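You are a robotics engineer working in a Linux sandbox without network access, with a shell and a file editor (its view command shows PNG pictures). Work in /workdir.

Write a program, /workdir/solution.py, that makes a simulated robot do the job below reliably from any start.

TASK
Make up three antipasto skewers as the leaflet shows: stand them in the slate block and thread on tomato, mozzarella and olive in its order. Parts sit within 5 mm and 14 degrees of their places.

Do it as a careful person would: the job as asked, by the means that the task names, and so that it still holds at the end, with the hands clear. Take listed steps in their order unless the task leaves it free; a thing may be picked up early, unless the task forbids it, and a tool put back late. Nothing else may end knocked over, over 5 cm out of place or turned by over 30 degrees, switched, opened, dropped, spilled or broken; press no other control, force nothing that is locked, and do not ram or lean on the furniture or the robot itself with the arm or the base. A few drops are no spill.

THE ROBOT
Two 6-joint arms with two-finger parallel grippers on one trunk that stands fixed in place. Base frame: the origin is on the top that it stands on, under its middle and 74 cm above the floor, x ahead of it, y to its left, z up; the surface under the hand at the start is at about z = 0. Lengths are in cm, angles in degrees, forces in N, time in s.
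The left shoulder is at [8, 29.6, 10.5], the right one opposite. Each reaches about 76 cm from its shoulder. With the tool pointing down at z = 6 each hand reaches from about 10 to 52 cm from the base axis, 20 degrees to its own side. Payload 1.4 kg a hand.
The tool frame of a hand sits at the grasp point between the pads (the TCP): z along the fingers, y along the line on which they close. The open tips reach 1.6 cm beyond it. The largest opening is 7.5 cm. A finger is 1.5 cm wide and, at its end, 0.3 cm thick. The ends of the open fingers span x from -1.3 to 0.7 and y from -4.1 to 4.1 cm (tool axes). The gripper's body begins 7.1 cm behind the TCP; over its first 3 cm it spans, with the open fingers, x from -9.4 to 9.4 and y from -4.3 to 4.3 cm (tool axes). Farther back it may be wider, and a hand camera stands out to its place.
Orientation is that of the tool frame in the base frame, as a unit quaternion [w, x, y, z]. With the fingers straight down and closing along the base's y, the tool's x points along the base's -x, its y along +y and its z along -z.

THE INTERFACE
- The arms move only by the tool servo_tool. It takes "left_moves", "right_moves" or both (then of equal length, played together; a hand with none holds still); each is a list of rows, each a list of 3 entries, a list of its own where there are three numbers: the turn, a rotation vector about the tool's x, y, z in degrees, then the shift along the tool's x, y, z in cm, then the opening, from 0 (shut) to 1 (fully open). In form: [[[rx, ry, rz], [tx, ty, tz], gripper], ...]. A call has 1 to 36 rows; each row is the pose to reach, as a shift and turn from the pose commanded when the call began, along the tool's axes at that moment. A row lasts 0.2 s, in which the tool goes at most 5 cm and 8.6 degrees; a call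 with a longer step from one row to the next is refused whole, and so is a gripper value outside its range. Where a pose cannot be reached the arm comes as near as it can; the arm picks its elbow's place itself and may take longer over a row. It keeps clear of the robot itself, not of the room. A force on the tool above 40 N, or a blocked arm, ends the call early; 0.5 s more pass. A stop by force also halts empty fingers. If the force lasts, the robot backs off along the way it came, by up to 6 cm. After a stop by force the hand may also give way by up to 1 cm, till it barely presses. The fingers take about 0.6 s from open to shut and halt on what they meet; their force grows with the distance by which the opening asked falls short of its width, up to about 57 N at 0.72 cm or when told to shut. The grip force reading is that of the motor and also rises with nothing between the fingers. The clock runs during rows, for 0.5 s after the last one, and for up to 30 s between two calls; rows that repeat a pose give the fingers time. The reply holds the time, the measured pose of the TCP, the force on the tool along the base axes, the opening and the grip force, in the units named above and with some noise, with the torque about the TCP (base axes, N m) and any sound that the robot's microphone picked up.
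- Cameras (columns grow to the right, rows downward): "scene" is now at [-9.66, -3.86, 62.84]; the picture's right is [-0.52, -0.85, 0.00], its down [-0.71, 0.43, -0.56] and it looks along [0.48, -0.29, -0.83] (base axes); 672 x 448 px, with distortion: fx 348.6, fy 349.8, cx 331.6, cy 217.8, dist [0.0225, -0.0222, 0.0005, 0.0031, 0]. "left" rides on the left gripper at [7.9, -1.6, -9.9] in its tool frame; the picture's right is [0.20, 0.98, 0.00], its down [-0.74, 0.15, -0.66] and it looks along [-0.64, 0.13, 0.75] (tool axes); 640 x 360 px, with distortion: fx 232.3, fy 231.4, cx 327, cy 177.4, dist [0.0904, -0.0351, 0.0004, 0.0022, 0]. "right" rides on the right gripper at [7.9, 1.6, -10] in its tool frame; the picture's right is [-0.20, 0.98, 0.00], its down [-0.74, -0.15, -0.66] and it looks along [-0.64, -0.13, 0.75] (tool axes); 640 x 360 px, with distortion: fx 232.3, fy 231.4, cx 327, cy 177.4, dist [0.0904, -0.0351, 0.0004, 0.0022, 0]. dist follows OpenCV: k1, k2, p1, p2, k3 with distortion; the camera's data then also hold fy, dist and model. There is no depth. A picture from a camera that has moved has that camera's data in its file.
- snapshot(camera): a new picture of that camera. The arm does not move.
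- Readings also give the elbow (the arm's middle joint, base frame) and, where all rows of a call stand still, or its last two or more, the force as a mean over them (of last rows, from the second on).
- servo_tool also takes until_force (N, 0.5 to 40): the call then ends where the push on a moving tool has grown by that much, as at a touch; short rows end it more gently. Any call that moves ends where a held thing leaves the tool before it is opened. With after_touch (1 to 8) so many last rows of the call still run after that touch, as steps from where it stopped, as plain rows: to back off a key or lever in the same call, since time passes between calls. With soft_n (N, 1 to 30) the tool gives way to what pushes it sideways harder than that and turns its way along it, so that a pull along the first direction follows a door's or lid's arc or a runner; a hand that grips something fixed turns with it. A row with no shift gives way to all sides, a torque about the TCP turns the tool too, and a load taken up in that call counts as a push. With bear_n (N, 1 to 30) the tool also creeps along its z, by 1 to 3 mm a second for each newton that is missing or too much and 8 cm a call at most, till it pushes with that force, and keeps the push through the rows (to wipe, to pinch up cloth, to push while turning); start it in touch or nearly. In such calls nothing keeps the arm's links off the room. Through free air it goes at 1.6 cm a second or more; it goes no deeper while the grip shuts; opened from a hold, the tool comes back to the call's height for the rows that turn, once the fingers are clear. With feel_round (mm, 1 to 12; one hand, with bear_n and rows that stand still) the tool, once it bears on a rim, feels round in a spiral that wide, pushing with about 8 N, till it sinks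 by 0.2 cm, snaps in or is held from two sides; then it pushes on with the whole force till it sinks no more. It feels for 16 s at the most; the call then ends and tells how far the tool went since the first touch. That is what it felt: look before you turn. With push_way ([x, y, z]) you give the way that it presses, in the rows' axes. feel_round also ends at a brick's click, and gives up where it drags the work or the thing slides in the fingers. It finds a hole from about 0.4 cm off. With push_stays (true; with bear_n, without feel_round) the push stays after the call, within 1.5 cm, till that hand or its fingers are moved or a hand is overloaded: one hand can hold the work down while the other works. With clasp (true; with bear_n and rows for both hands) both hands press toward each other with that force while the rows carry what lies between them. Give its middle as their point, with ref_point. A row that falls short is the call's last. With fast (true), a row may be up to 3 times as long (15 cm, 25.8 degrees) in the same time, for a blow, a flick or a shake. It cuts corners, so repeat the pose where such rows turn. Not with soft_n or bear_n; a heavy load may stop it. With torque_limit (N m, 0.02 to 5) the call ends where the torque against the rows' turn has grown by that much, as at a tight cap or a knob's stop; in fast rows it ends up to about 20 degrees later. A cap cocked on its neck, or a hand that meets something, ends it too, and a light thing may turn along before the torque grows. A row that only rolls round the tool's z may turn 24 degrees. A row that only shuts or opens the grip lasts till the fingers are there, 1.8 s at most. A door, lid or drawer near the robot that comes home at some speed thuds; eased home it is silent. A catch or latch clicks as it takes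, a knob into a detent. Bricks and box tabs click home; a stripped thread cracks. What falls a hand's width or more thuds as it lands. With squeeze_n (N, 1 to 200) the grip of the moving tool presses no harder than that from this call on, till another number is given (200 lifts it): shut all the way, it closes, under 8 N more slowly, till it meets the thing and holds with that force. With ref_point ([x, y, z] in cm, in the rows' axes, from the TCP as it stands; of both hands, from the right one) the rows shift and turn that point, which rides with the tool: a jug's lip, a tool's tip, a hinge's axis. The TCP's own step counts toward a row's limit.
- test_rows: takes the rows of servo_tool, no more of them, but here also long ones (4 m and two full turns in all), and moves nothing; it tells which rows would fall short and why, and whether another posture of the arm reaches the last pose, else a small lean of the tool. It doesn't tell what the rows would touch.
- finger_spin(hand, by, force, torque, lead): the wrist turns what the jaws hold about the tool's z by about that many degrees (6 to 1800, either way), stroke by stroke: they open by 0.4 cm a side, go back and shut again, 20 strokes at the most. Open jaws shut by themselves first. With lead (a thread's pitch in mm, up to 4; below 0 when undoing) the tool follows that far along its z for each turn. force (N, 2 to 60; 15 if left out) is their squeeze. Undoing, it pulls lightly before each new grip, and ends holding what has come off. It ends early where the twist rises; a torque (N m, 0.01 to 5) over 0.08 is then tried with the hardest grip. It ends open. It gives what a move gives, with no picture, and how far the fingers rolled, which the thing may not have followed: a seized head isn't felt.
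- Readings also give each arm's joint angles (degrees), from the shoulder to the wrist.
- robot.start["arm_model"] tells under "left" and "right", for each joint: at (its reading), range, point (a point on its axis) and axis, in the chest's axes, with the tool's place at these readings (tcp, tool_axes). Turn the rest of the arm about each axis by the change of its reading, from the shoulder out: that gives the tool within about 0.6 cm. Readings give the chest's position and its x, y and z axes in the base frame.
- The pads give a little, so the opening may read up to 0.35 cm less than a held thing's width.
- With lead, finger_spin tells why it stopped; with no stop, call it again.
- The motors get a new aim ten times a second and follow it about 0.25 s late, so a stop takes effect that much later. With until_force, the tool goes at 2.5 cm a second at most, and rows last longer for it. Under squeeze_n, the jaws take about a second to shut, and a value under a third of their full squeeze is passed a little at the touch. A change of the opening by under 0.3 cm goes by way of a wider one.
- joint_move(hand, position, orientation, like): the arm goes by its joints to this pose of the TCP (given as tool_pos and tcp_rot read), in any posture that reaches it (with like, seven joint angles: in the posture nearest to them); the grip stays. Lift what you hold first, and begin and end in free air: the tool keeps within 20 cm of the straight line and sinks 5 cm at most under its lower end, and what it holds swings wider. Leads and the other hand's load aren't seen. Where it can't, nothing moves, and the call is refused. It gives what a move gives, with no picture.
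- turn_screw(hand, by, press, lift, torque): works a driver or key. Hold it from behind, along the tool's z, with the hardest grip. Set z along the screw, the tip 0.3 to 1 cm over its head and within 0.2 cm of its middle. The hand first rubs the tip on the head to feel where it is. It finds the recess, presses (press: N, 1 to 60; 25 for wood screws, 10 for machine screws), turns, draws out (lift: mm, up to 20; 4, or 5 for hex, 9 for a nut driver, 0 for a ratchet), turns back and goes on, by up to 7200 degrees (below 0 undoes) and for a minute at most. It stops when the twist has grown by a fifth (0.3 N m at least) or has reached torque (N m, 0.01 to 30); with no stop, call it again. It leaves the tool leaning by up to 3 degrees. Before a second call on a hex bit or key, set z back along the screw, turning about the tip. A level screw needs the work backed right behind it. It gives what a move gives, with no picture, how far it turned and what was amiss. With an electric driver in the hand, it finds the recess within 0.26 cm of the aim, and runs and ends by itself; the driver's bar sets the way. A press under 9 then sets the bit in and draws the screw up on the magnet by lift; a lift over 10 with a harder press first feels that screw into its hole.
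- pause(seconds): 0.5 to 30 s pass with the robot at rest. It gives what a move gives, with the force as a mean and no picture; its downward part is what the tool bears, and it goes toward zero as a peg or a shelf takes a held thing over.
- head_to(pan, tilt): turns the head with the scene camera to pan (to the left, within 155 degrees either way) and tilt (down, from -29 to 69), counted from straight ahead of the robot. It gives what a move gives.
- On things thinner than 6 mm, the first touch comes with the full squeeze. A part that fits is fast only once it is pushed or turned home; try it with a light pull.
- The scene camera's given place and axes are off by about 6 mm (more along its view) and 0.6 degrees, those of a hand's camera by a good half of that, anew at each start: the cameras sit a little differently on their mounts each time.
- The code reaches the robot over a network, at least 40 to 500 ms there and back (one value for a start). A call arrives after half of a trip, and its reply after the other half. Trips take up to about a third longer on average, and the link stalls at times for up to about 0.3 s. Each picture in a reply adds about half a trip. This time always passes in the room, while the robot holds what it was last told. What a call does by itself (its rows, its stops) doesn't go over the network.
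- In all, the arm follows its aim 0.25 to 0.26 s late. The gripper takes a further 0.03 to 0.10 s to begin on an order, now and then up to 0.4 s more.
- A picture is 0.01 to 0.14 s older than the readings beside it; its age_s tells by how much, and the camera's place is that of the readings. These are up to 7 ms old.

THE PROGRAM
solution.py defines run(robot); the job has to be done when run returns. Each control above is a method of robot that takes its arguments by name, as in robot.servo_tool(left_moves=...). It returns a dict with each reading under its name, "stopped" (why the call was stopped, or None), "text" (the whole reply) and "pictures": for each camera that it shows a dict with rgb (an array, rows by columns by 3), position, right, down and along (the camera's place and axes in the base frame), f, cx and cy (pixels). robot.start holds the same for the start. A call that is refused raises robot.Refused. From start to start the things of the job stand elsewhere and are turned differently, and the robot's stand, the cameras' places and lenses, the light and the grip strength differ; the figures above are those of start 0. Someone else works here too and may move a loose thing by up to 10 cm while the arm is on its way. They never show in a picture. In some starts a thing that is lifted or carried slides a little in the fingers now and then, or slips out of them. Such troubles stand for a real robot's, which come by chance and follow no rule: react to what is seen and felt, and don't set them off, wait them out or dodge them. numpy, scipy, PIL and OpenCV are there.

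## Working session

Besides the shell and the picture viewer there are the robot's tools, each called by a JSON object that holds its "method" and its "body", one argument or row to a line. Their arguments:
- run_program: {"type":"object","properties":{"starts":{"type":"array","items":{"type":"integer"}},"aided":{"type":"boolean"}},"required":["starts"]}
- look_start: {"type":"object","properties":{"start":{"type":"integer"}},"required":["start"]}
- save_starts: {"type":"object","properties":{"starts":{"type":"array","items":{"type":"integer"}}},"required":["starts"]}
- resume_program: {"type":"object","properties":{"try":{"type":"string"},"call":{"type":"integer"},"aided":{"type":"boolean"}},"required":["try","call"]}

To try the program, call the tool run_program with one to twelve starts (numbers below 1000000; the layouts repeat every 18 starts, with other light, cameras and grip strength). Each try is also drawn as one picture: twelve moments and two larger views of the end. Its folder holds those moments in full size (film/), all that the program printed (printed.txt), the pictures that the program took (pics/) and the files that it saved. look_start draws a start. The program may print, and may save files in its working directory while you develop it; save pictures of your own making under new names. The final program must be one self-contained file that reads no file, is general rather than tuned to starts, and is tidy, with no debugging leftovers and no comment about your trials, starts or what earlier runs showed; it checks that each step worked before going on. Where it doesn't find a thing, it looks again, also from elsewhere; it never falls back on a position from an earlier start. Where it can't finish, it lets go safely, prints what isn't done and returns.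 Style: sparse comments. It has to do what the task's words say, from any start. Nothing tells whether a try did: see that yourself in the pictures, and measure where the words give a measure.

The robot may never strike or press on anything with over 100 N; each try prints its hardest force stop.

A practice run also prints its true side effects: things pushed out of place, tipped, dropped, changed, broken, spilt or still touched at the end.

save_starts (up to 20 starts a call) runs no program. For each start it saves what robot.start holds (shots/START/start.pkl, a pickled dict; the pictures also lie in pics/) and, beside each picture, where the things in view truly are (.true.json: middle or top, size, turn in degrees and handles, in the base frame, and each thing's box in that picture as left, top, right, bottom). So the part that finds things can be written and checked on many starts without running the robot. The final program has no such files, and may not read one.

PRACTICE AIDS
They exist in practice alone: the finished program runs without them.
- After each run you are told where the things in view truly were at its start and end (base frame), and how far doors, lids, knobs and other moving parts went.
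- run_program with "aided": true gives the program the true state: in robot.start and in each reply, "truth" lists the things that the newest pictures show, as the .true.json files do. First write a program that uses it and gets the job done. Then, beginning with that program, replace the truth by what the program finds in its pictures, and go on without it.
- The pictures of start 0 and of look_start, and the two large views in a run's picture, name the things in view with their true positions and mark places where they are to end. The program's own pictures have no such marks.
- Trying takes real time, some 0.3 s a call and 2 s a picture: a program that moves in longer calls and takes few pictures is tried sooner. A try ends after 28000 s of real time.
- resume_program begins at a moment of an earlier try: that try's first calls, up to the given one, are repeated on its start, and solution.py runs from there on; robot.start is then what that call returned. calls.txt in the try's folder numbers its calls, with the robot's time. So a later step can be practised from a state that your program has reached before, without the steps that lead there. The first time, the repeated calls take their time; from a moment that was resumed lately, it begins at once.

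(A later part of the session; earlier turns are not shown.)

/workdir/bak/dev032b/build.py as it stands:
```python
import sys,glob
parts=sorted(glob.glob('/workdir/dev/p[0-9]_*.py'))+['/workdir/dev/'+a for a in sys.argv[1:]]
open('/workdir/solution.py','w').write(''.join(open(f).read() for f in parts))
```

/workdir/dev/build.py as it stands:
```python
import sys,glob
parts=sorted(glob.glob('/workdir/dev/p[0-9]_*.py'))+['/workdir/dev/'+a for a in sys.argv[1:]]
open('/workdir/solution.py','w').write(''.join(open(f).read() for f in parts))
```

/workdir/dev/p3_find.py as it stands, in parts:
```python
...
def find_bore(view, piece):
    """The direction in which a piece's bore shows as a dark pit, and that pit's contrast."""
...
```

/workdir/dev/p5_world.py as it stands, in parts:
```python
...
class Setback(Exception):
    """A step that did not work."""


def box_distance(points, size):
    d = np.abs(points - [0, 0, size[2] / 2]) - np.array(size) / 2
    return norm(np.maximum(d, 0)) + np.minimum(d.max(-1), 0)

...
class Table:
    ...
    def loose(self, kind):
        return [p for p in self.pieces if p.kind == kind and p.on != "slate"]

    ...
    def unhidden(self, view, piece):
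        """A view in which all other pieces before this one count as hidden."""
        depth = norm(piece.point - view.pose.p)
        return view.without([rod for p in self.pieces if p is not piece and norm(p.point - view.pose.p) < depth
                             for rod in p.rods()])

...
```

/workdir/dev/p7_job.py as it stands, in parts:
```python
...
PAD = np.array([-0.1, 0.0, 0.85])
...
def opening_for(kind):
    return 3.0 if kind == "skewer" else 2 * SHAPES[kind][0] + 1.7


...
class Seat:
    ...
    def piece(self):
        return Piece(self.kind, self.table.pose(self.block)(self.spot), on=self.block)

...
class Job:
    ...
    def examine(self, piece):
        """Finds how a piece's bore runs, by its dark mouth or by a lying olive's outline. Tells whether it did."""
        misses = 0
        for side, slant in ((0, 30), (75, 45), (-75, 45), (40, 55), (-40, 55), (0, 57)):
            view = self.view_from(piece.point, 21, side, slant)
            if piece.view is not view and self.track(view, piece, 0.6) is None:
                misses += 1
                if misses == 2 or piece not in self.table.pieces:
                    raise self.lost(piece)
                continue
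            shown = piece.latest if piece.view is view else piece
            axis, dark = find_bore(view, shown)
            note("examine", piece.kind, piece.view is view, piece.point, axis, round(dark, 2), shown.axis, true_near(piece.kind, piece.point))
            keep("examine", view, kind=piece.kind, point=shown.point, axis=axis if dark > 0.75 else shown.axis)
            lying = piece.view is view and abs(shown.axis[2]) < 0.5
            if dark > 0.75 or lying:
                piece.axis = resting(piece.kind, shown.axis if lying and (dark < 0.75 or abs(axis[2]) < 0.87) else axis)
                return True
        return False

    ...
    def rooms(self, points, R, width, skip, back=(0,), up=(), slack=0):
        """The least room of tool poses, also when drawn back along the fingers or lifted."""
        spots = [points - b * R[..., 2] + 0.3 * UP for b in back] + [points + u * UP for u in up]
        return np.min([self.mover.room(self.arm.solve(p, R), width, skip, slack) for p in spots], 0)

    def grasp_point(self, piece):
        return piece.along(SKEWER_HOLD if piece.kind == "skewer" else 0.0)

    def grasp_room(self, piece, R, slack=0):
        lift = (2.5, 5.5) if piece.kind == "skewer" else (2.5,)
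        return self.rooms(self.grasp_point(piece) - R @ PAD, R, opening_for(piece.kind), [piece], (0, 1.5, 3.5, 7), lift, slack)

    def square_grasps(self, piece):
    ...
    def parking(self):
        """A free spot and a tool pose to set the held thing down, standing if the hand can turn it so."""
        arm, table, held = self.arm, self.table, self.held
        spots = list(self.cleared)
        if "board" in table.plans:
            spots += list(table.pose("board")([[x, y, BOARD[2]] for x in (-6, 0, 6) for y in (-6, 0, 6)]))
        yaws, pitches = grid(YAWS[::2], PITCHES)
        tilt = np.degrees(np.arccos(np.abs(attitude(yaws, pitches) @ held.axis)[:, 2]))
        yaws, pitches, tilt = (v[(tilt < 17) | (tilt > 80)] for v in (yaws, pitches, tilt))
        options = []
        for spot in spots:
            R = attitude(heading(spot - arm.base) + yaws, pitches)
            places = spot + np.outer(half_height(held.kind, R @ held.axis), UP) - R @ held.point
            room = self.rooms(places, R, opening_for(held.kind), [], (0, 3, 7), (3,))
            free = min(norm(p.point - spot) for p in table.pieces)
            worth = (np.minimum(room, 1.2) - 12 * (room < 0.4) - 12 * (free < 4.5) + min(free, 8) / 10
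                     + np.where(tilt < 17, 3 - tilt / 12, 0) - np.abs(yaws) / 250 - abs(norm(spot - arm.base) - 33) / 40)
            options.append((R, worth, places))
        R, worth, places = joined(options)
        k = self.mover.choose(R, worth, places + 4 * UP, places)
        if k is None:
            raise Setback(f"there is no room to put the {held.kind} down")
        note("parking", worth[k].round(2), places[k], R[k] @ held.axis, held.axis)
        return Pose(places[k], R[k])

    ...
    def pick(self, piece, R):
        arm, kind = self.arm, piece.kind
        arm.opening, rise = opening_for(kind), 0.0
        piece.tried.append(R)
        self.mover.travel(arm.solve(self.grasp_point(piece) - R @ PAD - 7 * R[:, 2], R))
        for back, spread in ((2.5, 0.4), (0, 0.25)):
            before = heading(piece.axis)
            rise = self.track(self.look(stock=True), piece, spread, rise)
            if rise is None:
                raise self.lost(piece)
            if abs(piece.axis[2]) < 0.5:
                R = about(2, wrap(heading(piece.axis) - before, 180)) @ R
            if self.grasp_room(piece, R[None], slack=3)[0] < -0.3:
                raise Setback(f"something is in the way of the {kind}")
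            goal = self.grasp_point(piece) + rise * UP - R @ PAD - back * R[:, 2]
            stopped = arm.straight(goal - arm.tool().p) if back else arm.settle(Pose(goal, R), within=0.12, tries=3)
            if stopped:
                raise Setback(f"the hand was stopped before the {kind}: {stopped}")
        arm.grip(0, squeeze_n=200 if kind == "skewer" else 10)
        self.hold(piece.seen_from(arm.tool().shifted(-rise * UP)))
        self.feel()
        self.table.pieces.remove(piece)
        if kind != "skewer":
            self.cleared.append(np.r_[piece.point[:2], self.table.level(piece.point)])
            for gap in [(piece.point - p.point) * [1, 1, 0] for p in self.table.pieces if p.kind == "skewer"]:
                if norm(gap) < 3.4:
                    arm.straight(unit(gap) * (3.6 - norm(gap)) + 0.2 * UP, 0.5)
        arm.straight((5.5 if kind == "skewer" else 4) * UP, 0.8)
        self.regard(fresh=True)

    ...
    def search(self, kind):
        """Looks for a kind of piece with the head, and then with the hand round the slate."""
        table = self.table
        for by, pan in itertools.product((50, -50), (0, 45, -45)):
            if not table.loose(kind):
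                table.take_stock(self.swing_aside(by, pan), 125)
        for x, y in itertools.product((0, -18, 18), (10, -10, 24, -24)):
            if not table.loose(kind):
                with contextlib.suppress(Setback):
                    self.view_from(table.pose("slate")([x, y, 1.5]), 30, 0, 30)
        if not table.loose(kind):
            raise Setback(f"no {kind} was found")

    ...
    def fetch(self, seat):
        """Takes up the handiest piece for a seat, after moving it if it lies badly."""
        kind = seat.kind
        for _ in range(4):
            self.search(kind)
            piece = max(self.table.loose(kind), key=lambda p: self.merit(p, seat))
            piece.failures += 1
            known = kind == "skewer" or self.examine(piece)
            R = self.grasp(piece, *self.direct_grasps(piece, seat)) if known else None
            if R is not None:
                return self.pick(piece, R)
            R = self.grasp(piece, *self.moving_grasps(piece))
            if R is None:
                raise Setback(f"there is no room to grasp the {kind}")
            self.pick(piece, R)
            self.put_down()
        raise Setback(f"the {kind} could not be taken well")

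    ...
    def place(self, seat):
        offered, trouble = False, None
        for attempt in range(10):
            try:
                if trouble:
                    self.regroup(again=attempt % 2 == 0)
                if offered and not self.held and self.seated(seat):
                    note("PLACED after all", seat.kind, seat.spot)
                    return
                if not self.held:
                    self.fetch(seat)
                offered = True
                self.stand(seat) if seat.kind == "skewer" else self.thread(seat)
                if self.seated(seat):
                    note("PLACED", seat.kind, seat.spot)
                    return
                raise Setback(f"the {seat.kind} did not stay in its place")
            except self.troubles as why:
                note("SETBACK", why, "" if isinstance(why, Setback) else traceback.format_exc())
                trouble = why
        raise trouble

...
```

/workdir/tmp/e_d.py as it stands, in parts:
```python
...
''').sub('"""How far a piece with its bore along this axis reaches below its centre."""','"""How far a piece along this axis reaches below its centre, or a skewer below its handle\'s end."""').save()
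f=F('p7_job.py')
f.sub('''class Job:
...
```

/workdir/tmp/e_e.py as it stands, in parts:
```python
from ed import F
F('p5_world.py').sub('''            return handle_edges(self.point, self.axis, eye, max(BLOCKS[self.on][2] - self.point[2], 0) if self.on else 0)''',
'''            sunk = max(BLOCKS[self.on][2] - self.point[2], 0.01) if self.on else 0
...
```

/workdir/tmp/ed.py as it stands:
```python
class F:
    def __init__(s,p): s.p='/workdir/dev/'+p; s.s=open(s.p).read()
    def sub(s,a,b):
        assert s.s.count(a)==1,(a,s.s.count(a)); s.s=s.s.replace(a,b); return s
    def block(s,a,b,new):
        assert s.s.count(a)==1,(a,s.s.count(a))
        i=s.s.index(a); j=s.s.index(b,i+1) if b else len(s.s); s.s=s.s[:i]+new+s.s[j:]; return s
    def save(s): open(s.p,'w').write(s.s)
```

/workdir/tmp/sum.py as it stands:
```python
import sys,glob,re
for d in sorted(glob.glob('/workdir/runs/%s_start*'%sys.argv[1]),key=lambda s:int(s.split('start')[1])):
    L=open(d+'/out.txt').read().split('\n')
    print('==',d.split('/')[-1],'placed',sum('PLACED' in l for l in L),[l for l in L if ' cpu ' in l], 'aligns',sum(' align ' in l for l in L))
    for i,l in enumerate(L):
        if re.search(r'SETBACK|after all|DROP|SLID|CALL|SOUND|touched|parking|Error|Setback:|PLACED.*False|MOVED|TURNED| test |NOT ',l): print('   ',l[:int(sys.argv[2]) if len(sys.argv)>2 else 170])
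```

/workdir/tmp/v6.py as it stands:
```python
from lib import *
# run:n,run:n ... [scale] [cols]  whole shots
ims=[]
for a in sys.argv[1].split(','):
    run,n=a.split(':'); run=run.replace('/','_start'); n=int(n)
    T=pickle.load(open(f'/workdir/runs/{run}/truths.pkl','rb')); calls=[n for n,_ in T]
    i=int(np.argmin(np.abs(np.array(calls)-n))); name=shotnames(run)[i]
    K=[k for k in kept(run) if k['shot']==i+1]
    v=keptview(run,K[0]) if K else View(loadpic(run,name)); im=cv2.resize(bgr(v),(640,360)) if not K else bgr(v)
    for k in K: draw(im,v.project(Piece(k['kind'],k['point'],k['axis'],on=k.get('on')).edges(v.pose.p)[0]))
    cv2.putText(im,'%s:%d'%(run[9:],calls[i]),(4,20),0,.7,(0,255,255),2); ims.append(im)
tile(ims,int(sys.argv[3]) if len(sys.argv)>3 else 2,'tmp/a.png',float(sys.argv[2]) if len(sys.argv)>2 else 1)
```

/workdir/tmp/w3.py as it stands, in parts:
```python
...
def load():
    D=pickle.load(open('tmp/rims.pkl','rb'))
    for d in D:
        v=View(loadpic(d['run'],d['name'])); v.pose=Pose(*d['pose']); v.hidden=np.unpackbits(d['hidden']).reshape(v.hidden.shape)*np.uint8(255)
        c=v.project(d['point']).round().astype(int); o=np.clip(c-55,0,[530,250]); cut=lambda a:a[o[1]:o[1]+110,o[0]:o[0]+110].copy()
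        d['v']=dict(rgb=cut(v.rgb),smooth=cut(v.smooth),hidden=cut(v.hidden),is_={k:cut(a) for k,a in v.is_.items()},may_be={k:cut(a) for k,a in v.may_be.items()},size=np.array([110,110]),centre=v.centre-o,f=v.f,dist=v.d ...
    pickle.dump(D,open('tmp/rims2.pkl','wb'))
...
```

{"method": "run_program", "body": {
  "starts": [116,115,113,110,118,122],
  "aided": true
}}

```text
start 116: the program ran to its end; ended at 1753 s after 1086 calls; force stops 0; side effects: none; picture: runs/040_start116/film.png
truly, at the start (base frame, cm): cherry tomato middle [42.4, -16.3, 1.3], turned -103.0 degrees; mozzarella ball middle [14.5, -7.2, 2.5], turned 116.0 degrees; pitted olive middle [38.9, -10.7, 1.4], turned 51.0 degrees; buffet skewer middle [52.7, -43.5, 7.3], turned -45.0 degrees; pitted olive middle [17.7, -25.6, 1.4], turned -49.0 degrees; mozzarella ball middle [38.3, -3.9, 1.3], turned -123.0 degrees; cherry tomato middle [16.5, -14.7, 2.5], turned 6.0 degrees; buffet skewer middle [56.6, -47.4, 7.3], turned -45.0 degrees; cherry tomato middle [28.0, 4.8, 1.3], turned 155.0 degrees; mozzarella ball middle [16.5, 4.7, 1.3], turned 83.0 degrees; pitted olive middle [24.0, -28.4, 1.4], turned 152.0 degrees; mozzarella tub middle [38.0, 30.9, 3.8], turned -54.0 degrees; slate block middle [36.4, -27.2, 1.4], turned -45.0 degrees; green olives jar middle [27.9, 42.1, 8.0], turned -38.0 degrees; beech board middle [22.4, -8.5, 0.6], turned -50.0 degrees; leaflet middle [69.2, -13.0, 13.3], turned -26.0 degrees
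truly, at the end (base frame, cm): buffet skewer middle [41.7, -32.5, 7.7], turned -37.0 degrees; cherry tomato middle [31.1, -22.0, 5.9], turned -95.0 degrees; mozzarella ball middle [36.4, -27.1, 8.6], turned 27.0 degrees; pitted olive middle [36.3, -27.2, 6.0], turned 29.0 degrees; buffet skewer middle [36.5, -27.2, 7.7], turned -25.0 degrees; pitted olive middle [17.7, -25.6, 1.4], turned -49.0 degrees; mozzarella ball middle [60.4, -21.5, 1.3], turned -133.0 degrees; cherry tomato middle [16.5, -14.7, 2.5], turned 6.0 degrees; buffet skewer middle [31.1, -21.9, 7.7], turned -10.0 degrees; cherry tomato middle [41.7, -32.6, 5.9], turned 95.0 degrees; mozzarella ball middle [41.8, -32.5, 8.5], turned 7.0 degrees; pitted olive middle [24.0, -28.4, 1.4], turned 152.0 degrees; green olives jar middle [27.9, 42.1, 8.0], turned -38.0 degrees; mozzarella tub middle [38.0, 30.9, 3.8], turned -54.0 degrees; slate block middle [36.4, -27.2, 1.4], turned -45.0 degrees
Not done: no mozzarella was found
  still missing: mozzarella at hole 3
  still missing: olive at hole 1
  still missing: tomato at hole 2
  still missing: olive at hole 3

start 115: the program ran to its end; ended at 1394 s after 892 calls; force stops 0; side effects: none; picture: runs/040_start115/film.png
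truly, at the start (base frame, cm): buffet skewer middle [14.8, -17.0, 7.3], turned 135.0 degrees; cherry tomato middle [39.5, -26.5, 1.3], turned 52.0 degrees; mozzarella ball middle [20.6, -47.4, 1.3], turned 157.0 degrees; pitted olive middle [31.0, -16.1, 1.4], turned -123.0 degrees; buffet skewer middle [11.0, -13.1, 7.3], turned 135.0 degrees; pitted olive middle [31.7, -21.2, 1.4], turned 120.0 degrees; mozzarella ball middle [51.4, -44.6, 2.5], turned -118.0 degrees; cherry tomato middle [52.3, -57.9, 1.3], turned 155.0 degrees; buffet skewer middle [7.1, -9.2, 7.3], turned 135.0 degrees; cherry tomato middle [42.9, -32.8, 1.3], turned -176.0 degrees; mozzarella ball middle [32.0, -58.6, 1.3], turned 69.0 degrees; pitted olive middle [31.9, -51.9, 1.4], turned 30.0 degrees; leaflet middle [-0.2, -51.1, 13.3], turned 138.0 degrees; mozzarella tub middle [25.7, -87.5, 3.8], turned 126.0 degrees; beech board middle [42.4, -48.1, 0.6], turned 135.0 degrees; slate block middle [27.2, -29.3, 1.4], turned 135.0 degrees
truly, at the end (base frame, cm): buffet skewer middle [27.3, -29.4, 7.7], turned 100.0 degrees; cherry tomato middle [39.5, -26.5, 1.3], turned 52.0 degrees; pitted olive middle [31.0, -16.1, 1.4], turned -123.0 degrees; buffet skewer middle [34.8, -29.6, 3.4], turned 92.0 degrees; pitted olive middle [31.7, -21.2, 1.4], turned 120.0 degrees; mozzarella ball middle [51.4, -44.6, 2.5], turned -118.0 degrees; cherry tomato middle [52.3, -57.9, 1.3], turned 155.0 degrees; buffet skewer middle [32.5, -34.6, 7.7], turned 45.0 degrees; cherry tomato middle [42.9, -32.8, 1.3], turned -176.0 degrees; mozzarella ball middle [32.0, -58.6, 1.3], turned 69.0 degrees; pitted olive middle [31.9, -51.9, 1.4], turned 30.0 degrees; leaflet middle [-0.2, -51.1, 13.3],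 turned 138.0 degrees; slate block middle [27.2, -29.3, 1.4], turned 135.0 degrees; beech board middle [42.4, -48.1, 0.6], turned 135.0 degrees
Not done: no skewer was found
  still missing: skewer at hole 3
  still missing: tomato at hole 1
  still missing: olive at hole 2
  still missing: tomato at hole 3
  still missing: mozzarella at hole 1
  still missing: mozzarella at hole 2
  still missing: mozzarella at hole 3
  still missing: olive at hole 1
  still missing: tomato at hole 2
  still missing: olive at hole 3

start 113: the program ran to its end; ended at 946 s after 663 calls; force stops 0; side effects: none; picture: runs/040_start113/film.png
truly, at the start (base frame, cm): buffet skewer middle [24.0, 14.8, 7.3], turned -135.0 degrees; cherry tomato middle [63.8, 42.2, 1.3], turned -72.0 degrees; mozzarella ball middle [49.6, 41.4, 2.5], turned -11.0 degrees; pitted olive middle [38.5, 12.0, 1.4], turned 97.0 degrees; buffet skewer middle [20.2, 11.0, 7.3], turned -135.0 degrees; pitted olive middle [35.3, 15.6, 1.4], turned 0.0 degrees; mozzarella ball middle [29.3, 38.6, 1.3], turned 132.0 degrees; cherry tomato middle [72.5, 40.7, 1.3], turned -31.0 degrees; buffet skewer middle [16.3, 7.1, 7.3], turned -135.0 degrees; cherry tomato middle [50.4, 30.1, 1.3], turned -73.0 degrees; mozzarella ball middle [44.8, 49.5, 2.5], turned -137.0 degrees; pitted olive middle [62.2, 30.1, 1.4], turned 156.0 degrees; balsamic bottle middle [25.4, -42.4, 11.8], turned -132.0 degrees; slate block middle [36.4, 27.2, 1.4], turned -135.0 degrees; beech board middle [50.8, 48.0, 0.6], turned -137.0 degrees; leaflet middle [55.3, -1.6, 13.3], turned -136.0 degrees
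truly, at the end (base frame, cm): buffet skewer middle [31.1, 22.0, 7.7], turned -117.0 degrees; cherry tomato middle [31.1, 21.8, 5.9], turned -64.0 degrees; mozzarella ball middle [36.5, 27.2, 8.6], turned -30.0 degrees; pitted olive middle [36.5, 27.4, 6.0], turned 122.0 degrees; buffet skewer middle [36.4, 27.3, 7.7], turned -86.0 degrees; pitted olive middle [26.4, 31.2, 1.1], turned 109.0 degrees; mozzarella ball middle [41.7, 32.6, 8.5], turned 100.0 degrees; cherry tomato middle [41.7, 32.4, 5.9], turned -49.0 degrees; buffet skewer middle [41.7, 32.6, 7.7], turned -63.0 degrees; cherry tomato middle [36.5, 27.2, 11.1], turned -51.0 degrees; mozzarella ball middle [31.6, 34.1, 1.3], turned -118.0 degrees; pitted olive middle [41.9, 32.6, 11.1], turned 162.0 degrees; balsamic bottle middle [25.4, -42.4, 11.8], turned -132.0 degrees; slate block middle [36.4, 27.2, 1.4], turned -135.0 degrees; beech board middle [50.8, 48.0, 0.6], turned -137.0 degrees
Not done: the last look did not show in place: mozzarella, olive

start 110: the program ran to its end; ended at 977 s after 585 calls; force stops 0; side effects: none; picture: runs/040_start110/film.png
truly, at the start (base frame, cm): cherry tomato middle [42.3, -13.9, 1.3], turned 142.0 degrees; mozzarella ball middle [13.2, 3.5, 1.3], turned 167.0 degrees; pitted olive middle [19.1, -11.9, 2.6], turned 40.0 degrees; pitted olive middle [35.9, -10.7, 1.1], turned 156.0 degrees; mozzarella ball middle [10.2, -16.7, 1.3], turned -103.0 degrees; cherry tomato middle [32.2, -1.6, 1.3], turned -136.0 degrees; buffet skewer middle [56.6, -47.4, 7.3], turned -45.0 degrees; cherry tomato middle [29.1, 3.3, 1.3], turned -138.0 degrees; mozzarella ball middle [18.4, -23.1, 1.3], turned -180.0 degrees; pitted olive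 middle [4.7, -12.4, 1.4], turned -178.0 degrees; mozzarella tub middle [38.0, 30.9, 3.8], turned -54.0 degrees; slate block middle [36.4, -27.2, 1.4], turned -45.0 degrees; green olives jar middle [27.9, 42.1, 8.0], turned -38.0 degrees; beech board middle [21.2, -8.5, 0.6], turned -45.0 degrees; leaflet middle [65.1, -7.5, 13.3], turned -56.0 degrees
truly, at the end (base frame, cm): buffet skewer middle [41.7, -32.5, 7.7], turned -39.0 degrees; cherry tomato middle [41.8, -32.5, 5.9], turned 112.0 degrees; mozzarella ball middle [41.7, -32.5, 8.5], turned 86.0 degrees; pitted olive middle [36.4, -27.2, 6.0], turned 2.0 degrees; buffet skewer middle [36.4, -27.2, 7.7], turned -28.0 degrees; pitted olive middle [41.8, -32.5, 11.1], turned 90.0 degrees; mozzarella ball middle [31.2, -21.8, 8.5], turned 130.0 degrees; cherry tomato middle [31.1, -21.9, 5.9], turned -166.0 degrees; buffet skewer middle [31.1, -21.9, 7.7], turned -4.0 degrees; cherry tomato middle [36.5, -27.1, 11.1], turned 169.0 degrees; mozzarella ball middle [36.5, -27.2, 8.6], turned -153.0 degrees; pitted olive middle [31.1, -21.8, 11.1], turned 132.0 degrees; green olives jar middle [27.9, 42.1, 8.0], turned -38.0 degrees; mozzarella tub middle [38.0, 30.9, 3.8], turned -54.0 degrees; slate block middle [36.4, -27.2, 1.4], turned -45.0 degrees
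All three skewers are made up.

start 118: the program ran to its end; ended at 1583 s after 875 calls; force stops 0; side effects: none; picture: runs/040_start118/film.png
truly, at the start (base frame, cm): cherry tomato middle [38.0, -14.3, 1.3], turned -101.0 degrees; mozzarella ball middle [4.6, -12.9, 1.3], turned -35.0 degrees; pitted olive middle [12.8, -20.7, 1.4], turned 179.0 degrees; pitted olive middle [31.3, -0.9, 1.4], turned -65.0 degrees; mozzarella ball middle [10.7, 0.1, 1.3], turned 22.0 degrees; cherry tomato middle [37.0, -5.2, 1.3], turned 99.0 degrees; buffet skewer middle [56.6, -47.4, 7.3], turned -45.0 degrees; cherry tomato middle [20.7, -20.5, 2.5], turned 24.0 degrees; mozzarella ball middle [29.5, -10.1, 2.5], turned 121.0 degrees; pitted olive middle [27.4, -33.3, 1.4], turned 67.0 degrees; mozzarella tub middle [38.0, 30.9, 3.8], turned -54.0 degrees; slate block middle [36.4, -27.2, 1.4], turned -45.0 degrees; green olives jar middle [27.9, 42.1, 8.0], turned -38.0 degrees; beech board middle [21.1, -10.3, 0.6], turned -49.0 degrees; leaflet middle [55.4, 2.2, 13.3], turned -36.0 degrees
truly, at the end (base frame, cm): cherry tomato middle [38.0, -14.3, 1.3], turned -101.0 degrees; mozzarella ball middle [4.6, -12.9, 1.3], turned -35.0 degrees; pitted olive middle [12.8, -20.7, 1.4], turned 179.0 degrees; buffet skewer middle [41.8, -32.5, 7.7], turned -33.0 degrees; pitted olive middle [31.3, -0.9, 1.4], turned -65.0 degrees; mozzarella ball middle [10.7, 0.1, 1.3], turned 22.0 degrees; cherry tomato middle [37.0, -5.2, 1.3], turned 99.0 degrees; buffet skewer middle [36.4, -27.2, 7.7], turned -24.0 degrees; cherry tomato middle [20.7, -20.5, 2.5], turned 24.0 degrees; mozzarella ball middle [29.5, -10.1, 2.5], turned 121.0 degrees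; pitted olive middle [27.4, -33.3, 1.4], turned 67.0 degrees; green olives jar middle [27.9, 42.1, 8.0], turned -38.0 degrees; mozzarella tub middle [38.0, 30.9, 3.8], turned -54.0 degrees; slate block middle [36.4, -27.2, 1.4], turned -45.0 degrees; beech board middle [21.1, -10.3, 0.6], turned -49.0 degrees
Not done: no skewer was found
  still missing: skewer at hole 3
  still missing: tomato at hole 1
  still missing: olive at hole 2
  still missing: tomato at hole 3
  still missing: mozzarella at hole 1
  still missing: mozzarella at hole 2
  still missing: mozzarella at hole 3
  still missing: olive at hole 1
  still missing: tomato at hole 2
  still missing: olive at hole 3

start 122: the program ran to its end; ended at 1282 s after 868 calls; force stops 0; side effects: none; picture: runs/040_start122/film.png
truly, at the start (base frame, cm): buffet skewer middle [48.8, -39.6, 7.3], turned -45.0 degrees; cherry tomato middle [43.1, -15.3, 1.3], turned 167.0 degrees; mozzarella ball middle [24.8, -17.5, 2.5], turned -101.0 degrees; pitted olive middle [11.6, -14.1, 1.4], turned 73.0 degrees; buffet skewer middle [52.7, -43.5, 7.3], turned -45.0 degrees; pitted olive middle [13.9, -22.6, 1.4], turned 52.0 degrees; mozzarella ball middle [35.6, -37.5, 1.3], turned 34.0 degrees; cherry tomato middle [34.3, -5.9, 1.3], turned 135.0 degrees; buffet skewer middle [56.6, -47.4, 7.3], turned -45.0 degrees; cherry tomato middle [18.2, -3.9, 2.5], turned -74.0 degrees; mozzarella ball middle [25.1, -8.8, 2.5], turned 82.0 degrees; pitted olive middle [46.3, -25.1, 1.4], turned 47.0 degrees; slate block middle [36.4, -27.2, 1.4], turned -45.0 degrees; mozzarella tub middle [38.0, 30.9, 3.8], turned -54.0 degrees; green olives jar middle [27.9, 42.1, 8.0], turned -38.0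 degrees; leaflet middle [55.2, -0.4, 13.3], turned -33.0 degrees
truly, at the end (base frame, cm): buffet skewer middle [36.4, -27.2, 7.7], turned -37.0 degrees; cherry tomato middle [43.1, -15.3, 1.3], turned 167.0 degrees; mozzarella ball middle [24.8, -17.5, 2.5], turned -101.0 degrees; pitted olive middle [11.6, -14.1, 1.4], turned 73.0 degrees; buffet skewer middle [41.7, -32.5, 7.7], turned -25.0 degrees; pitted olive middle [13.9, -22.6, 1.4], turned 52.0 degrees; mozzarella ball middle [35.6, -37.5, 1.3], turned 34.0 degrees; cherry tomato middle [34.3, -5.9, 1.3], turned 135.0 degrees; buffet skewer middle [26.4, -26.0, 3.4], turned -49.0 degrees; cherry tomato middle [18.2, -3.9, 2.5], turned -74.0 degrees; mozzarella ball middle [25.1, -8.8, 2.5], turned 82.0 degrees; pitted olive middle [46.3, -25.1, 1.4], turned 47.0 degrees; green olives jar middle [27.9, 42.1, 8.0], turned -38.0 degrees; mozzarella tub middle [38.0, 30.9, 3.8], turned -54.0 degrees; slate block middle [36.4, -27.2, 1.4], turned -45.0 degrees; beech board middle [21.2, -8.5, 0.6], turned -45.0 degrees
Not done: no skewer was found
  still missing: skewer at hole 3
  still missing: tomato at hole 1
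  still missing: olive at hole 2
  still missing: tomato at hole 3
  still missing: mozzarella at hole 1
  still missing: mozzarella at hole 2
  still missing: mozzarella at hole 3
  still missing: olive at hole 1
  still missing: tomato at hole 2
  still missing: olive at hole 3
```

```bash
cd /workdir; export PYTHONPATH=$PYTHONPATH:tmp; python3 tmp/sum.py 040 170 | grep -v "test drop\|CALL off\|SOUND\| test \|not in the hand\|touched" | sed 's/from \[[^]]*\]//'
```

```text
== 040_start110 placed 12 ['585 cpu 172.79035595000002 pictures 164'] aligns 12
    55 DROP skewer 5 6  [([41.7, -32.5, 7.7], 0), ([52.7, -43.5, 7.3], 0), ([56.6, -47.4, 7.3], 0)]
    76 DROP skewer 5 6  [([41.7, -32.5, 7.7], 0), ([36.4, -27.2, 7.7], 0), ([56.6, -47.4, 7.3], 0)]
    101 DROP skewer 5 6  [([41.7, -32.5, 7.7], 0), ([36.4, -27.2, 7.7], 0), ([31.1, -21.9, 7.7], 1)]
    128 DROP tomato 3 15  [([43.4, -13.6, 1.3], 0), ([32.2, -1.6, 1.3], 0), ([29.1, 3.3, 1.3], 0)]
    193 DROP olive 3 6  [([36.4, -27.2, 6.0], 0), ([35.9, -10.7, 1.1], 94), ([4.7, -12.4, 1.4], 0)]
    206 PLACED after all olive [0.0, 0, 5.845]
    224 DROP tomato 2 6  [([41.7, -32.5, 5.9], 0), ([31.2, -21.9, 5.9], 0), ([29.1, 3.3, 1.3], 0)]
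    237 PLACED after all tomato [7.5, 0, 5.79]
    254 DROP mozzarella 2 6  [([41.7, -32.5, 8.5], 0), ([10.2, -16.7, 1.3], 0), ([18.4, -23.1, 1.3], 0)]
    270 PLACED after all mozzarella [-7.5, 0, 8.33]
    287 DROP mozzarella 8 21  [([41.7, -32.5, 8.5], 0), ([12.2, -14.9, 1.4], 96), ([18.4, -23.1, 1.3], 0)]
    331 parking 1.98 [28.61 -7.78  3.37] [-1.   -0.02  0.06] [0.73 0.69 0.  ]
    387 parking 4.11 [25.24 -4.1   3.23] [ 0.08 -0.03  1.  ] [ 0.71 -0.01 -0.71]
    394 DROP mozzarella 2 6  [([41.7, -32.5, 8.5], 0), ([25.8, -3.3, 2.5], 180), ([36.5, -27.2, 8.6], 0)]
    414 SETBACK the mozzarella is no longer where it was 
    467 parking 2.0 [29.59 -8.9   3.2 ] [-0.49  0.87  0.  ] [-0.21  0.98 -0.02]
    470 DROP olive 7 8  [([36.4, -27.2, 6.0], 0), ([30.9, -8.2, 2.3], 86), ([4.7, -12.4, 1.4], 0)]
    497 parking 4.08 [17.82 -5.53  2.74] [0.02 0.14 0.99] [-0.85 -0.   -0.53]
    566 DROP olive 4 6  [([36.4, -27.2, 6.0], 0), ([41.8, -32.5, 11.1], 180), ([31.1, -21.8, 11.1], 0)]
    579 PLACED after all olive [7.5, 0, 10.925]
== 040_start113 placed 12 ['663 cpu 160.93380832300002 pictures 184'] aligns 18
    48 DROP skewer 4 5  [([30.3, 21.9, 9.4], 0), ([20.2, 11.0, 7.3], 0), ([16.3, 7.1, 7.3], 0)]
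    54 SLID skewer 9 42 42 42 [-0.61  0.25 -2.67] 1.0
    106 DROP skewer 5 6  [([31.1, 22.0, 7.7], 0), ([36.4, 27.4, 7.7], 1), ([16.3, 7.1, 7.3], 0)]
    132 DROP skewer 16 17  [([31.1, 22.0, 7.7], 0), ([36.4, 27.2, 7.7], 0), ([40.8, 32.3, 9.4], 0)]
    138 SLID skewer 7 42 39 42 [-0.85  0.29 -2.68] 2.0
    191 DROP tomato 14 16  [([63.8, 42.2, 1.3], 180), ([72.5, 40.7, 1.3], 0), ([33.2, 22.5, 4.0], 0)]
    262 DROP olive 3 6  [([36.5, 27.2, 6.0], 0), ([35.3, 15.6, 1.4], 0), ([62.2, 30.1, 1.4], 0)]
    275 PLACED after all olive [0.0, 0, 5.845]
    304 parking 3.93 [50.45 56.26  2.68] [-0.04 -0.04  1.  ] [-0.74 -0.03 -0.67]
    327 DROP tomato 2 12  [([31.0, 21.9, 5.9], 180), ([50.9, 52.1, 2.5], 0), ([33.2, 22.5, 4.0], 0)]
    381 SETBACK the mozzarella is no longer where it was 
    411 DROP mozzarella 2 6  [([49.6, 41.4, 2.5], 0), ([23.4, 43.4, 1.3], 0), ([31.0, 21.9, 8.5], 0)]
    424 PLACED after all mozzarella [-7.5, 0, 8.33]
    442 DROP mozzarella 0 6  [([36.5, 27.2, 8.6], 0), ([23.4, 43.4, 1.3], 0), ([31.0, 21.9, 8.5], 0)]
    455 PLACED after all mozzarella [0.0, 0, 8.44]
    472 DROP mozzarella 0 6  [([36.5, 27.2, 8.6], 0), ([41.7, 32.6, 8.5], 0), ([31.0, 21.9, 8.5], 0)]
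    488 PLACED after all mozzarella [7.5, 0, 8.33]
    507 DROP olive 2 6  [([36.5, 27.4, 6.0], 0), ([31.1, 22.0, 11.1], 0), ([62.2, 30.1, 1.4], 0)]
    520 PLACED after all olive [-7.5, 0, 10.925]
    534 SETBACK attempt to get argmax of an empty sequence Traceback (most recent call last):
        pose = self.parking()
      File "solution.py", line 1558, in parking
    ValueError: attempt to get argmax of an empty sequence
    539 DROP tomato 5 20  [([31.2, 21.8, 5.9], 180), ([41.7, 32.4, 5.9], 0), ([33.4, 23.4, 4.2], 125)]
    566 parking 1.95 [35.14 15.46  2.07] [-0.94 -0.3   0.16] [ 0.72 -0.69 -0.09]
    590 parking 3.74 [41.87 48.39  3.24] [ 0.05 -0.13  0.99] [ 0.79  0.04 -0.61]
    660 NOT DONE the last look did not show in place: mozzarella, olive
== 040_start115 placed 2 ['892 cpu 255.572971576 pictures 268'] aligns 7
    49 DROP skewer 5 6  [([14.8, -17.0, 7.3], 0), ([11.0, -13.1, 7.3], 0), ([32.5, -34.7, 7.7], 0)]
    85 DROP skewer 5 6  [([14.8, -17.0, 7.3], 0), ([33.4, -30.7, 3.4], 90), ([32.5, -34.6, 7.7], 0)]
    134 SLID skewer 27 42 38 42 [-0.1  -0.09  0.14] 1.0
    207 SETBACK no skewer was found 
    283 SETBACK no skewer was found 
    359 SETBACK no skewer was found 
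    435 SETBACK no skewer was found 
    511 SETBACK no skewer was found 
    586 SETBACK no skewer was found 
    662 SETBACK no skewer was found 
    738 SETBACK no skewer was found 
    813 SETBACK no skewer was found 
    889 SETBACK no skewer was found 
    889 NOT DONE no skewer was found
== 040_start116 placed 8 ['1086 cpu 210.04924513199998 pictures 334'] aligns 12
    67 DROP skewer 0 18  [([41.7, -32.5, 7.7], 0), ([52.6, -43.5, 7.3], 0), ([56.6, -47.4, 7.3], 0)]
    137 DROP skewer 0 6  [([41.7, -32.5, 7.7], 0), ([36.5, -27.2, 7.7], 0), ([31.1, -21.9, 7.7], 0)]
    138 SLID skewer 9 42 28 28 [ 0.47  0.07 -3.44] 2.0
    192 DROP tomato 0 16  [([42.4, -16.3, 1.3], 0), ([16.5, -14.7, 2.5], 0), ([28.0, 4.4, 1.3], 0)]
    254 DROP olive 3 6  [([36.3, -27.2, 6.0], 0), ([17.7, -25.6, 1.4], 0), ([24.0, -28.4, 1.4], 0)]
    267 PLACED after all olive [0.0, 0, 5.845]
    284 DROP tomato 2 6  [([31.1, -22.0, 5.9], 0), ([16.5, -14.7, 2.5], 0), ([41.8, -32.6, 5.9], 0)]
    297 PLACED after all tomato [7.5, 0, 5.79]
    313 DROP mozzarella 11 12  [([14.5, -7.2, 2.5], 0), ([60.4, -21.5, 1.3], 0), ([16.5, 4.7, 1.3], 0)]
    375 DROP mozzarella 8 13  [([32.9, -18.4, 4.0], 0), ([60.4, -21.5, 1.3], 0), ([41.8, -32.5, 8.5], 0)]
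    410 parking 4.94 [30.66 -9.47  3.16] [ 0.01 -0.01  1.  ] [-0.09 -0.01 -1.  ]
    447 SLID mozzarella 5 36 30 36 [ 0.11  0.05 -1.2 ] 0.0
    514 SETBACK no mozzarella was found 
    577 SETBACK no mozzarella was found 
    641 SETBACK no mozzarella was found 
    704 SETBACK no mozzarella was found 
    767 SETBACK no mozzarella was found 
    830 SETBACK no mozzarella was found 
    893 SETBACK no mozzarella was found 
    956 SETBACK no mozzarella was found 
    1019 SETBACK no mozzarella was found 
    1082 SETBACK no mozzarella was found 
    1082 NOT DONE no mozzarella was found
== 040_start118 placed 2 ['875 cpu 180.960851503 pictures 276'] aligns 4
    48 DROP skewer 0 5  [([43.0, -37.9, 0.7], 90), ([52.7, -43.5, 7.3], 0), ([56.6, -47.4, 7.3], 0)]
    116 DROP skewer 14 15  [([41.8, -32.5, 7.7], 0), ([36.5, -27.6, 9.4], 0)]
    122 SLID skewer 14 42 42 42 [-0.41 -0.15 -2.36] 1.0
    196 SETBACK no skewer was found 
    271 SETBACK no skewer was found 
    346 SETBACK no skewer was found 
    421 SETBACK no skewer was found 
    496 SETBACK no skewer was found 
    571 SETBACK no skewer was found 
    646 SETBACK no skewer was found 
    721 SETBACK no skewer was found 
    796 SETBACK no skewer was found 
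    871 SETBACK no skewer was found 
    871 NOT DONE no skewer was found
== 040_start122 placed 2 ['868 cpu 193.258071485 pictures 282'] aligns 4
    52 DROP skewer 5 6  [([48.8, -39.6, 7.3], 0), ([41.7, -32.5, 7.7], 0), ([56.6, -47.4, 7.3], 0)]
    99 DROP skewer 0 6  [([36.4, -27.2, 7.7], 0), ([41.7, -32.5, 7.7], 0), ([26.4, -26.0, 3.4], 90)]
    185 SETBACK no skewer was found 
    270 SETBACK no skewer was found 
    355 SETBACK no skewer was found 
    440 SETBACK no skewer was found 
    525 SETBACK no skewer was found 
    610 SETBACK no skewer was found 
    695 SETBACK no skewer was found 
    780 SETBACK no skewer was found 
    865 SETBACK no skewer was found 
    865 NOT DONE no skewer was found
```

```bash
cd /workdir; export PYTHONPATH=$PYTHONPATH:tmp; awk '($1>=520 && $1<=545) || ($1>=552 && $1<=570)' runs/040_start113/out.txt | grep -v " sight \|anchor\|audit" | cut -c1-200; python3 - <<'E'
import pickle
T=pickle.load(open('/workdir/runs/040_start113/truths.pkl','rb'))
for n,t in T:
    if 520<=n<=570:
        t=t["things"] if isinstance(t,dict) else t
        print(n,[(x['name'][:3]+x['name'][-3:],x['centre']) for x in t if ('olive' in x['name'] or 'mozz' in x['name'] or 'tomato' in x['name']) and x['centre'][0]<35 and x['centre'][1]>0])
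E
python3 tmp/v6.py 040/113:523,040/113:526,040/113:528,040/113:533 1 2
```

```text
520 there olive 16 0.76 True [0.04 0.   0.03] (array([31.1, 22. , 11.1]), 0)
520 PLACED after all olive [-7.5, 0, 10.925]
523 examine tomato True [32.96 22.31  3.86] [-0.89 -0.06  0.44] 1.04 [ 0. -0.  1.] (array([33.2, 22.5,  4. ]), 0)
524   grasp tomato [32.96 22.31  3.86] lean 25.0 pitch -36.0 yaw -135.0 -0.78
527 track tomato 11 11 False [-0.11  0.08  0.34] [32.85 22.39  4.19] 0.0 (array([33.2, 22.5,  4. ]), 0)
529 track tomato 22 22 True [-0.11  0.08  0.36] [32.85 22.39  4.22] 0.0 (array([33.2, 22.5,  4. ]), 0)
534   regard tomato 0.75 27 moved [ 0.05 -0.09  0.15] depth 0.09 at [0.06 0.02 0.71] 2.99
534 SETBACK attempt to get argmax of an empty sequence Traceback (most recent call last):
537    SOUND ['heard: thud']
539 DROP tomato 5 20 from [32.57, 27.13, 20.16] [([31.2, 21.8, 5.9], 180), ([41.7, 32.4, 5.9], 0), ([33.4, 23.4, 4.2], 125)]
539    CALL off [ 4.5  -1.61 -0.42] [-24.91  -5.73  13.55 -11.29  24.    69.58] [-27.66 -14.5  106.56  73.52  20.02  82.12] []
539 SETBACK the tomato is not in the hand 
554 examine tomato True [33.13 23.21  4.05] [0.01 0.82 0.57] 1.15 [0. 0. 1.] (array([33.4, 23.4,  4.2]), 125)
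555   grasp tomato [33.13 23.21  4.05] lean -82.0 pitch -43.0 yaw -132.0 -0.34
558 track tomato 9 9 False [-0.06  0.12  0.11] [33.08 23.33  4.16] 0.0 (array([33.4, 23.4,  4.2]), 125)
560 track tomato 18 18 True [-0.02  0.16 -0.06] [33.12 23.37  3.99] 0.0 (array([33.4, 23.4,  4.2]), 125)
565   regard tomato 0.89 32 moved [-0.   -0.05 -0.21] depth -0.18 at [-0.07 -0.01  0.53] 2.91
566 parking 1.95 [35.14 15.46  2.07] [-0.94 -0.3   0.16] [ 0.72 -0.69 -0.09]
567    SOUND ['heard: thud']
570   regard tomato 0.69 25 moved [-0.02 -0.01 -0.  ] depth 0.02 at [-0.1  -0.02  0.53] 2.91
520 [('cheato', [31.0, 21.9, 5.9]), ('pitive', [31.1, 22.0, 11.1]), ('cheato', [33.2, 22.5, 4.0]), ('mozall', [31.0, 21.9, 8.5])]
523 [('cheato', [31.0, 21.9, 5.9]), ('pitive', [31.1, 22.0, 11.1]), ('cheato', [33.2, 22.5, 4.0]), ('mozall', [31.0, 21.9, 8.5])]
527 [('cheato', [31.0, 21.9, 5.9]), ('pitive', [31.1, 22.0, 11.1]), ('cheato', [33.2, 22.5, 4.0]), ('mozall', [31.0, 21.9, 8.5])]
529 [('cheato', [31.1, 21.8, 5.9]), ('pitive', [31.1, 21.9, 11.1]), ('cheato', [33.2, 22.5, 4.0]), ('mozall', [31.1, 21.8, 8.5])]
534 [('cheato', [31.4, 21.6, 5.9]), ('pitive', [31.6, 21.6, 11.1]), ('cheato', [34.5, 23.1, 7.7]), ('mozall', [31.5, 21.5, 8.5])]
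545 [('cheato', [31.2, 21.8, 5.9]), ('pitive', [31.2, 21.9, 11.1]), ('cheato', [33.4, 23.4, 4.2]), ('mozall', [31.1, 21.8, 8.5])]
548 [('cheato', [31.2, 21.8, 5.9]), ('pitive', [31.2, 21.9, 11.1]), ('cheato', [33.4, 23.4, 4.2]), ('mozall', [31.1, 21.8, 8.5])]
551 [('cheato', [31.2, 21.8, 5.9]), ('pitive', [31.2, 21.9, 11.1]), ('cheato', [33.4, 23.4, 4.2]), ('mozall', [31.1, 21.8, 8.5])]
554 [('cheato', [31.2, 21.8, 5.9]), ('pitive', [31.2, 21.9, 11.1]), ('cheato', [33.4, 23.4, 4.2]), ('mozall', [31.1, 21.8, 8.5])]
558 [('cheato', [31.2, 21.8, 5.9]), ('pitive', [31.2, 21.9, 11.1]), ('cheato', [33.4, 23.4, 4.2]), ('mozall', [31.1, 21.8, 8.5])]
560 [('cheato', [31.2, 21.8, 5.9]), ('pitive', [31.2, 21.9, 11.1]), ('cheato', [33.4, 23.4, 4.2]), ('mozall', [31.1, 21.8, 8.5])]
565 [('cheato', [31.0, 22.1, 7.4]), ('pitive', [31.1, 22.2, 12.6]), ('cheato', [33.9, 24.0, 7.6]), ('mozall', [31.0, 22.1, 10.0])]
569 [('cheato', [31.1, 21.8, 5.9]), ('pitive', [26.4, 31.2, 1.1]), ('mozall', [31.6, 34.1, 1.3])]
570 [('cheato', [31.1, 21.8, 5.9]), ('pitive', [26.4, 31.2, 1.1]), ('mozall', [31.6, 34.1, 1.3])]
```

View /workdir/tmp/a.png

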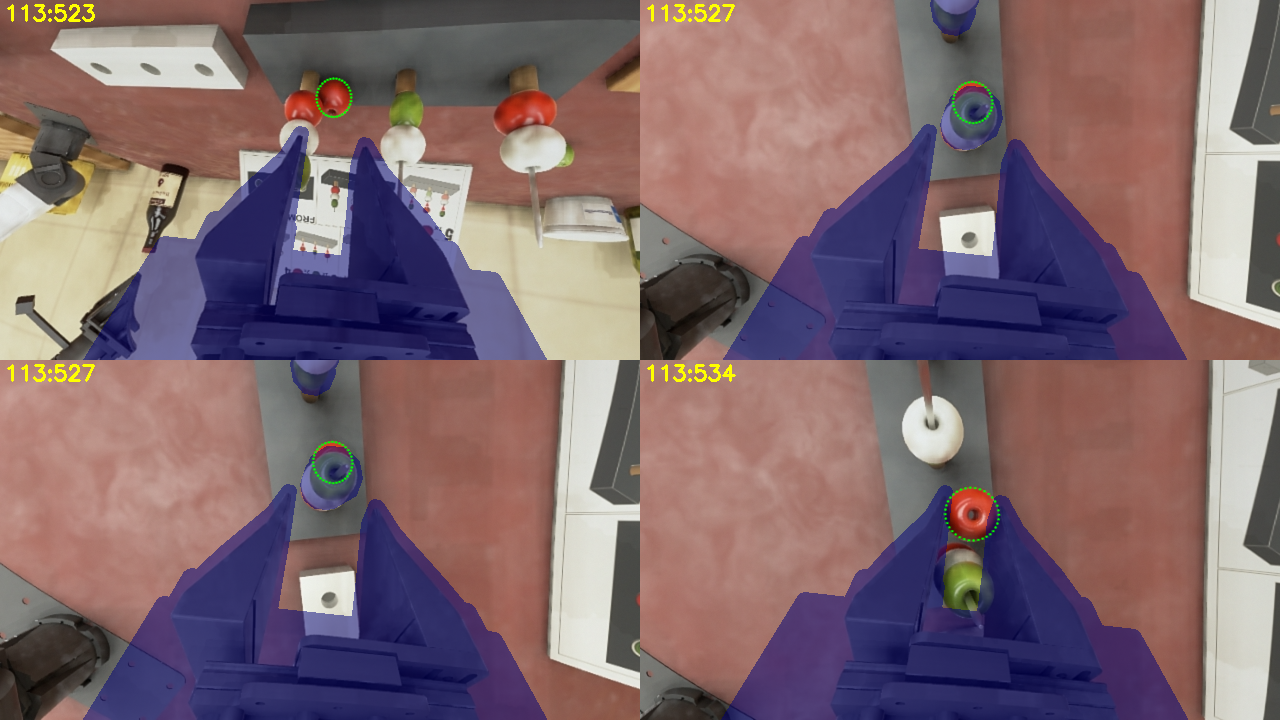

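```bash
cd /workdir; export PYTHONPATH=$PYTHONPATH:tmp; python3 - <<'E'
from ed import F
F('p5_world.py').sub('''    """A step that did not work."""
''','''    """A step that did not work."""


class Missing(Setback):
    """A piece that is nowhere to be seen."""
''').save()
f=F('p7_job.py')
f.sub('''        lift = (2.5, 5.5) if piece.kind == "skewer" else (2.5,)
        return self.rooms(self.grasp_point(piece) - R @ PAD, R, opening_for(piece.kind), [piece], (0, 1.5, 3.5, 7), lift, slack)
''','''        """The room for the open fingers on their way in, and for the closing ones on their way up."""
        places, width = self.grasp_point(piece) - R @ PAD, opening_for(piece.kind)
        lift = (2.5, 5.5) if piece.kind == "skewer" else (2.5,)
        return np.minimum(self.rooms(places, R, width, [piece], (0, 1.5, 3.5, 7), (), slack),
                          self.rooms(places, R, width - 2.8, [piece], (0,), lift, slack))
''')
f.sub('''(tilt < 17) | (tilt > 80)]''','''(tilt < 17) | (tilt > min(80, tilt.max() - 5))]''')
f.sub('''find_bore(view, shown)''','''find_bore(self.table.unhidden(view, piece), shown)''')
f.sub('''        """Looks for a kind of piece with the head''','''        """Looks for a kind of food with the head''')
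f.sub('''        if not table.loose(kind):
            raise Setback(f"no {kind} was found")
''','')
f.sub('''            self.search(kind)
''','''            if kind != "skewer":
                self.search(kind)
            if not self.table.loose(kind):
                raise Missing(f"no {kind} was found")
''')
f.sub('''                trouble = why
''','''                if isinstance(why, Missing) and isinstance(trouble, Missing):
                    raise
                trouble = why
''')
f.save()
E
python3 dev/build.py xbase.py
```

```text
(no output)
```

{"method": "run_program", "body": {
  "starts": [146],
  "aided": true
}}

```text
start 146: the program ran to its end; ended at 620 s after 356 calls; force stops 0; side effects: none; picture: runs/041_start146/film.png
truly, at the start (base frame, cm): cherry tomato middle [42.3, -13.9, 1.3], turned 142.0 degrees; mozzarella ball middle [13.2, 3.5, 1.3], turned 167.0 degrees; pitted olive middle [19.1, -11.9, 2.6], turned 40.0 degrees; buffet skewer middle [52.7, -43.5, 7.3], turned -45.0 degrees; pitted olive middle [35.9, -10.7, 1.1], turned 156.0 degrees; mozzarella ball middle [10.2, -16.7, 1.3], turned -103.0 degrees; cherry tomato middle [32.2, -1.6, 1.3], turned -136.0 degrees; buffet skewer middle [56.6, -47.4, 7.3], turned -45.0 degrees; cherry tomato middle [29.1, 3.3, 1.3], turned -138.0 degrees; mozzarella ball middle [18.4, -23.1, 1.3], turned -180.0 degrees; pitted olive middle [4.7, -12.4, 1.4], turned -178.0 degrees; mozzarella tub middle [38.0, 30.9, 3.8], turned -54.0 degrees; slate block middle [36.4, -27.2, 1.4], turned -45.0 degrees; green olives jar middle [27.9, 42.1, 8.0], turned -38.0 degrees; beech board middle [21.2, -8.5, 0.6], turned -45.0 degrees; leaflet middle [65.1, -7.5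, 13.3], turned -56.0 degrees
truly, at the end (base frame, cm): buffet skewer middle [41.7, -32.5, 7.7], turned -37.0 degrees; cherry tomato middle [41.8, -32.5, 5.9], turned 108.0 degrees; mozzarella ball middle [41.8, -32.5, 8.5], turned 81.0 degrees; pitted olive middle [41.8, -32.5, 11.1], turned -8.0 degrees; buffet skewer middle [36.4, -27.2, 7.7], turned -25.0 degrees; pitted olive middle [36.5, -27.2, 6.0], turned -104.0 degrees; mozzarella ball middle [31.2, -21.8, 8.5], turned -118.0 degrees; cherry tomato middle [31.1, -21.8, 5.9], turned -166.0 degrees; buffet skewer middle [31.1, -21.9, 7.7], turned -8.0 degrees; cherry tomato middle [36.5, -27.1, 11.1], turned 166.0 degrees; mozzarella ball middle [36.5, -27.1, 8.6], turned -152.0 degrees; pitted olive middle [31.1, -21.9, 11.1], turned 132.0 degrees; green olives jar middle [27.9, 42.1, 8.0], turned -38.0 degrees; mozzarella tub middle [38.0, 30.9, 3.8], turned -54.0 degrees; slate block middle [36.4, -27.2, 1.4], turned -45.0 degrees
All three skewers are made up.
```

```bash
cd /workdir; export PYTHONPATH=$PYTHONPATH:tmp; python3 tmp/sum.py 041 170 | grep -v "CALL off"; grep " grasp " runs/041*/out.txt | cut -c1-120
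```

```text
== 041_start146 placed 12 ['356 cpu 94.58729299800001 pictures 105'] aligns 16
    155 parking 2.83 [28.87 -8.45  3.71] [-0.26  0.01 -0.97] [-0.83  0.15  0.53]
35   grasp skewer [ 48.77 -39.51   0.6 ] lean 20.0 pitch 20.0 yaw 0.0 2.14
62   grasp skewer [ 52.68 -43.35   0.6 ] lean 25.0 pitch 25.0 yaw 0.0 2.04
89   grasp skewer [ 56.58 -47.2    0.6 ] lean 30.0 pitch 30.0 yaw 0.0 1.94
115   grasp tomato [ 42.14 -13.6    1.31] lean 20.0 pitch 20.0 yaw 0.0 2.14
145   grasp olive [ 35.65 -10.71   1.22] lean -57.0 pitch 34.0 yaw 31.0 1.23
167   grasp olive [29.08 -8.74  2.58] lean 20.0 pitch 20.0 yaw 0.0 2.14
191   grasp tomato [31.88 -1.46  1.31] lean 20.0 pitch 20.0 yaw 0.0 2.14
213   grasp mozzarella [12.83  3.53  1.2 ] lean 20.0 pitch 20.0 yaw 0.0 2.14
235   grasp mozzarella [ 18.31 -23.08   1.19] lean 15.0 pitch 15.0 yaw -40.0 2.0
261   grasp mozzarella [ 10.04 -16.74   1.2 ] lean 15.0 pitch 15.0 yaw -40.0 1.86
285   grasp olive [ 18.9  -11.9    2.56] lean 20.0 pitch 20.0 yaw -10.0 2.14
308   grasp tomato [28.87  3.4   1.31] lean 20.0 pitch 20.0 yaw 0.0 2.14
331   grasp olive [  4.47 -12.52   1.32] lean 20.0 pitch 20.0 yaw -30.0 2.06
```

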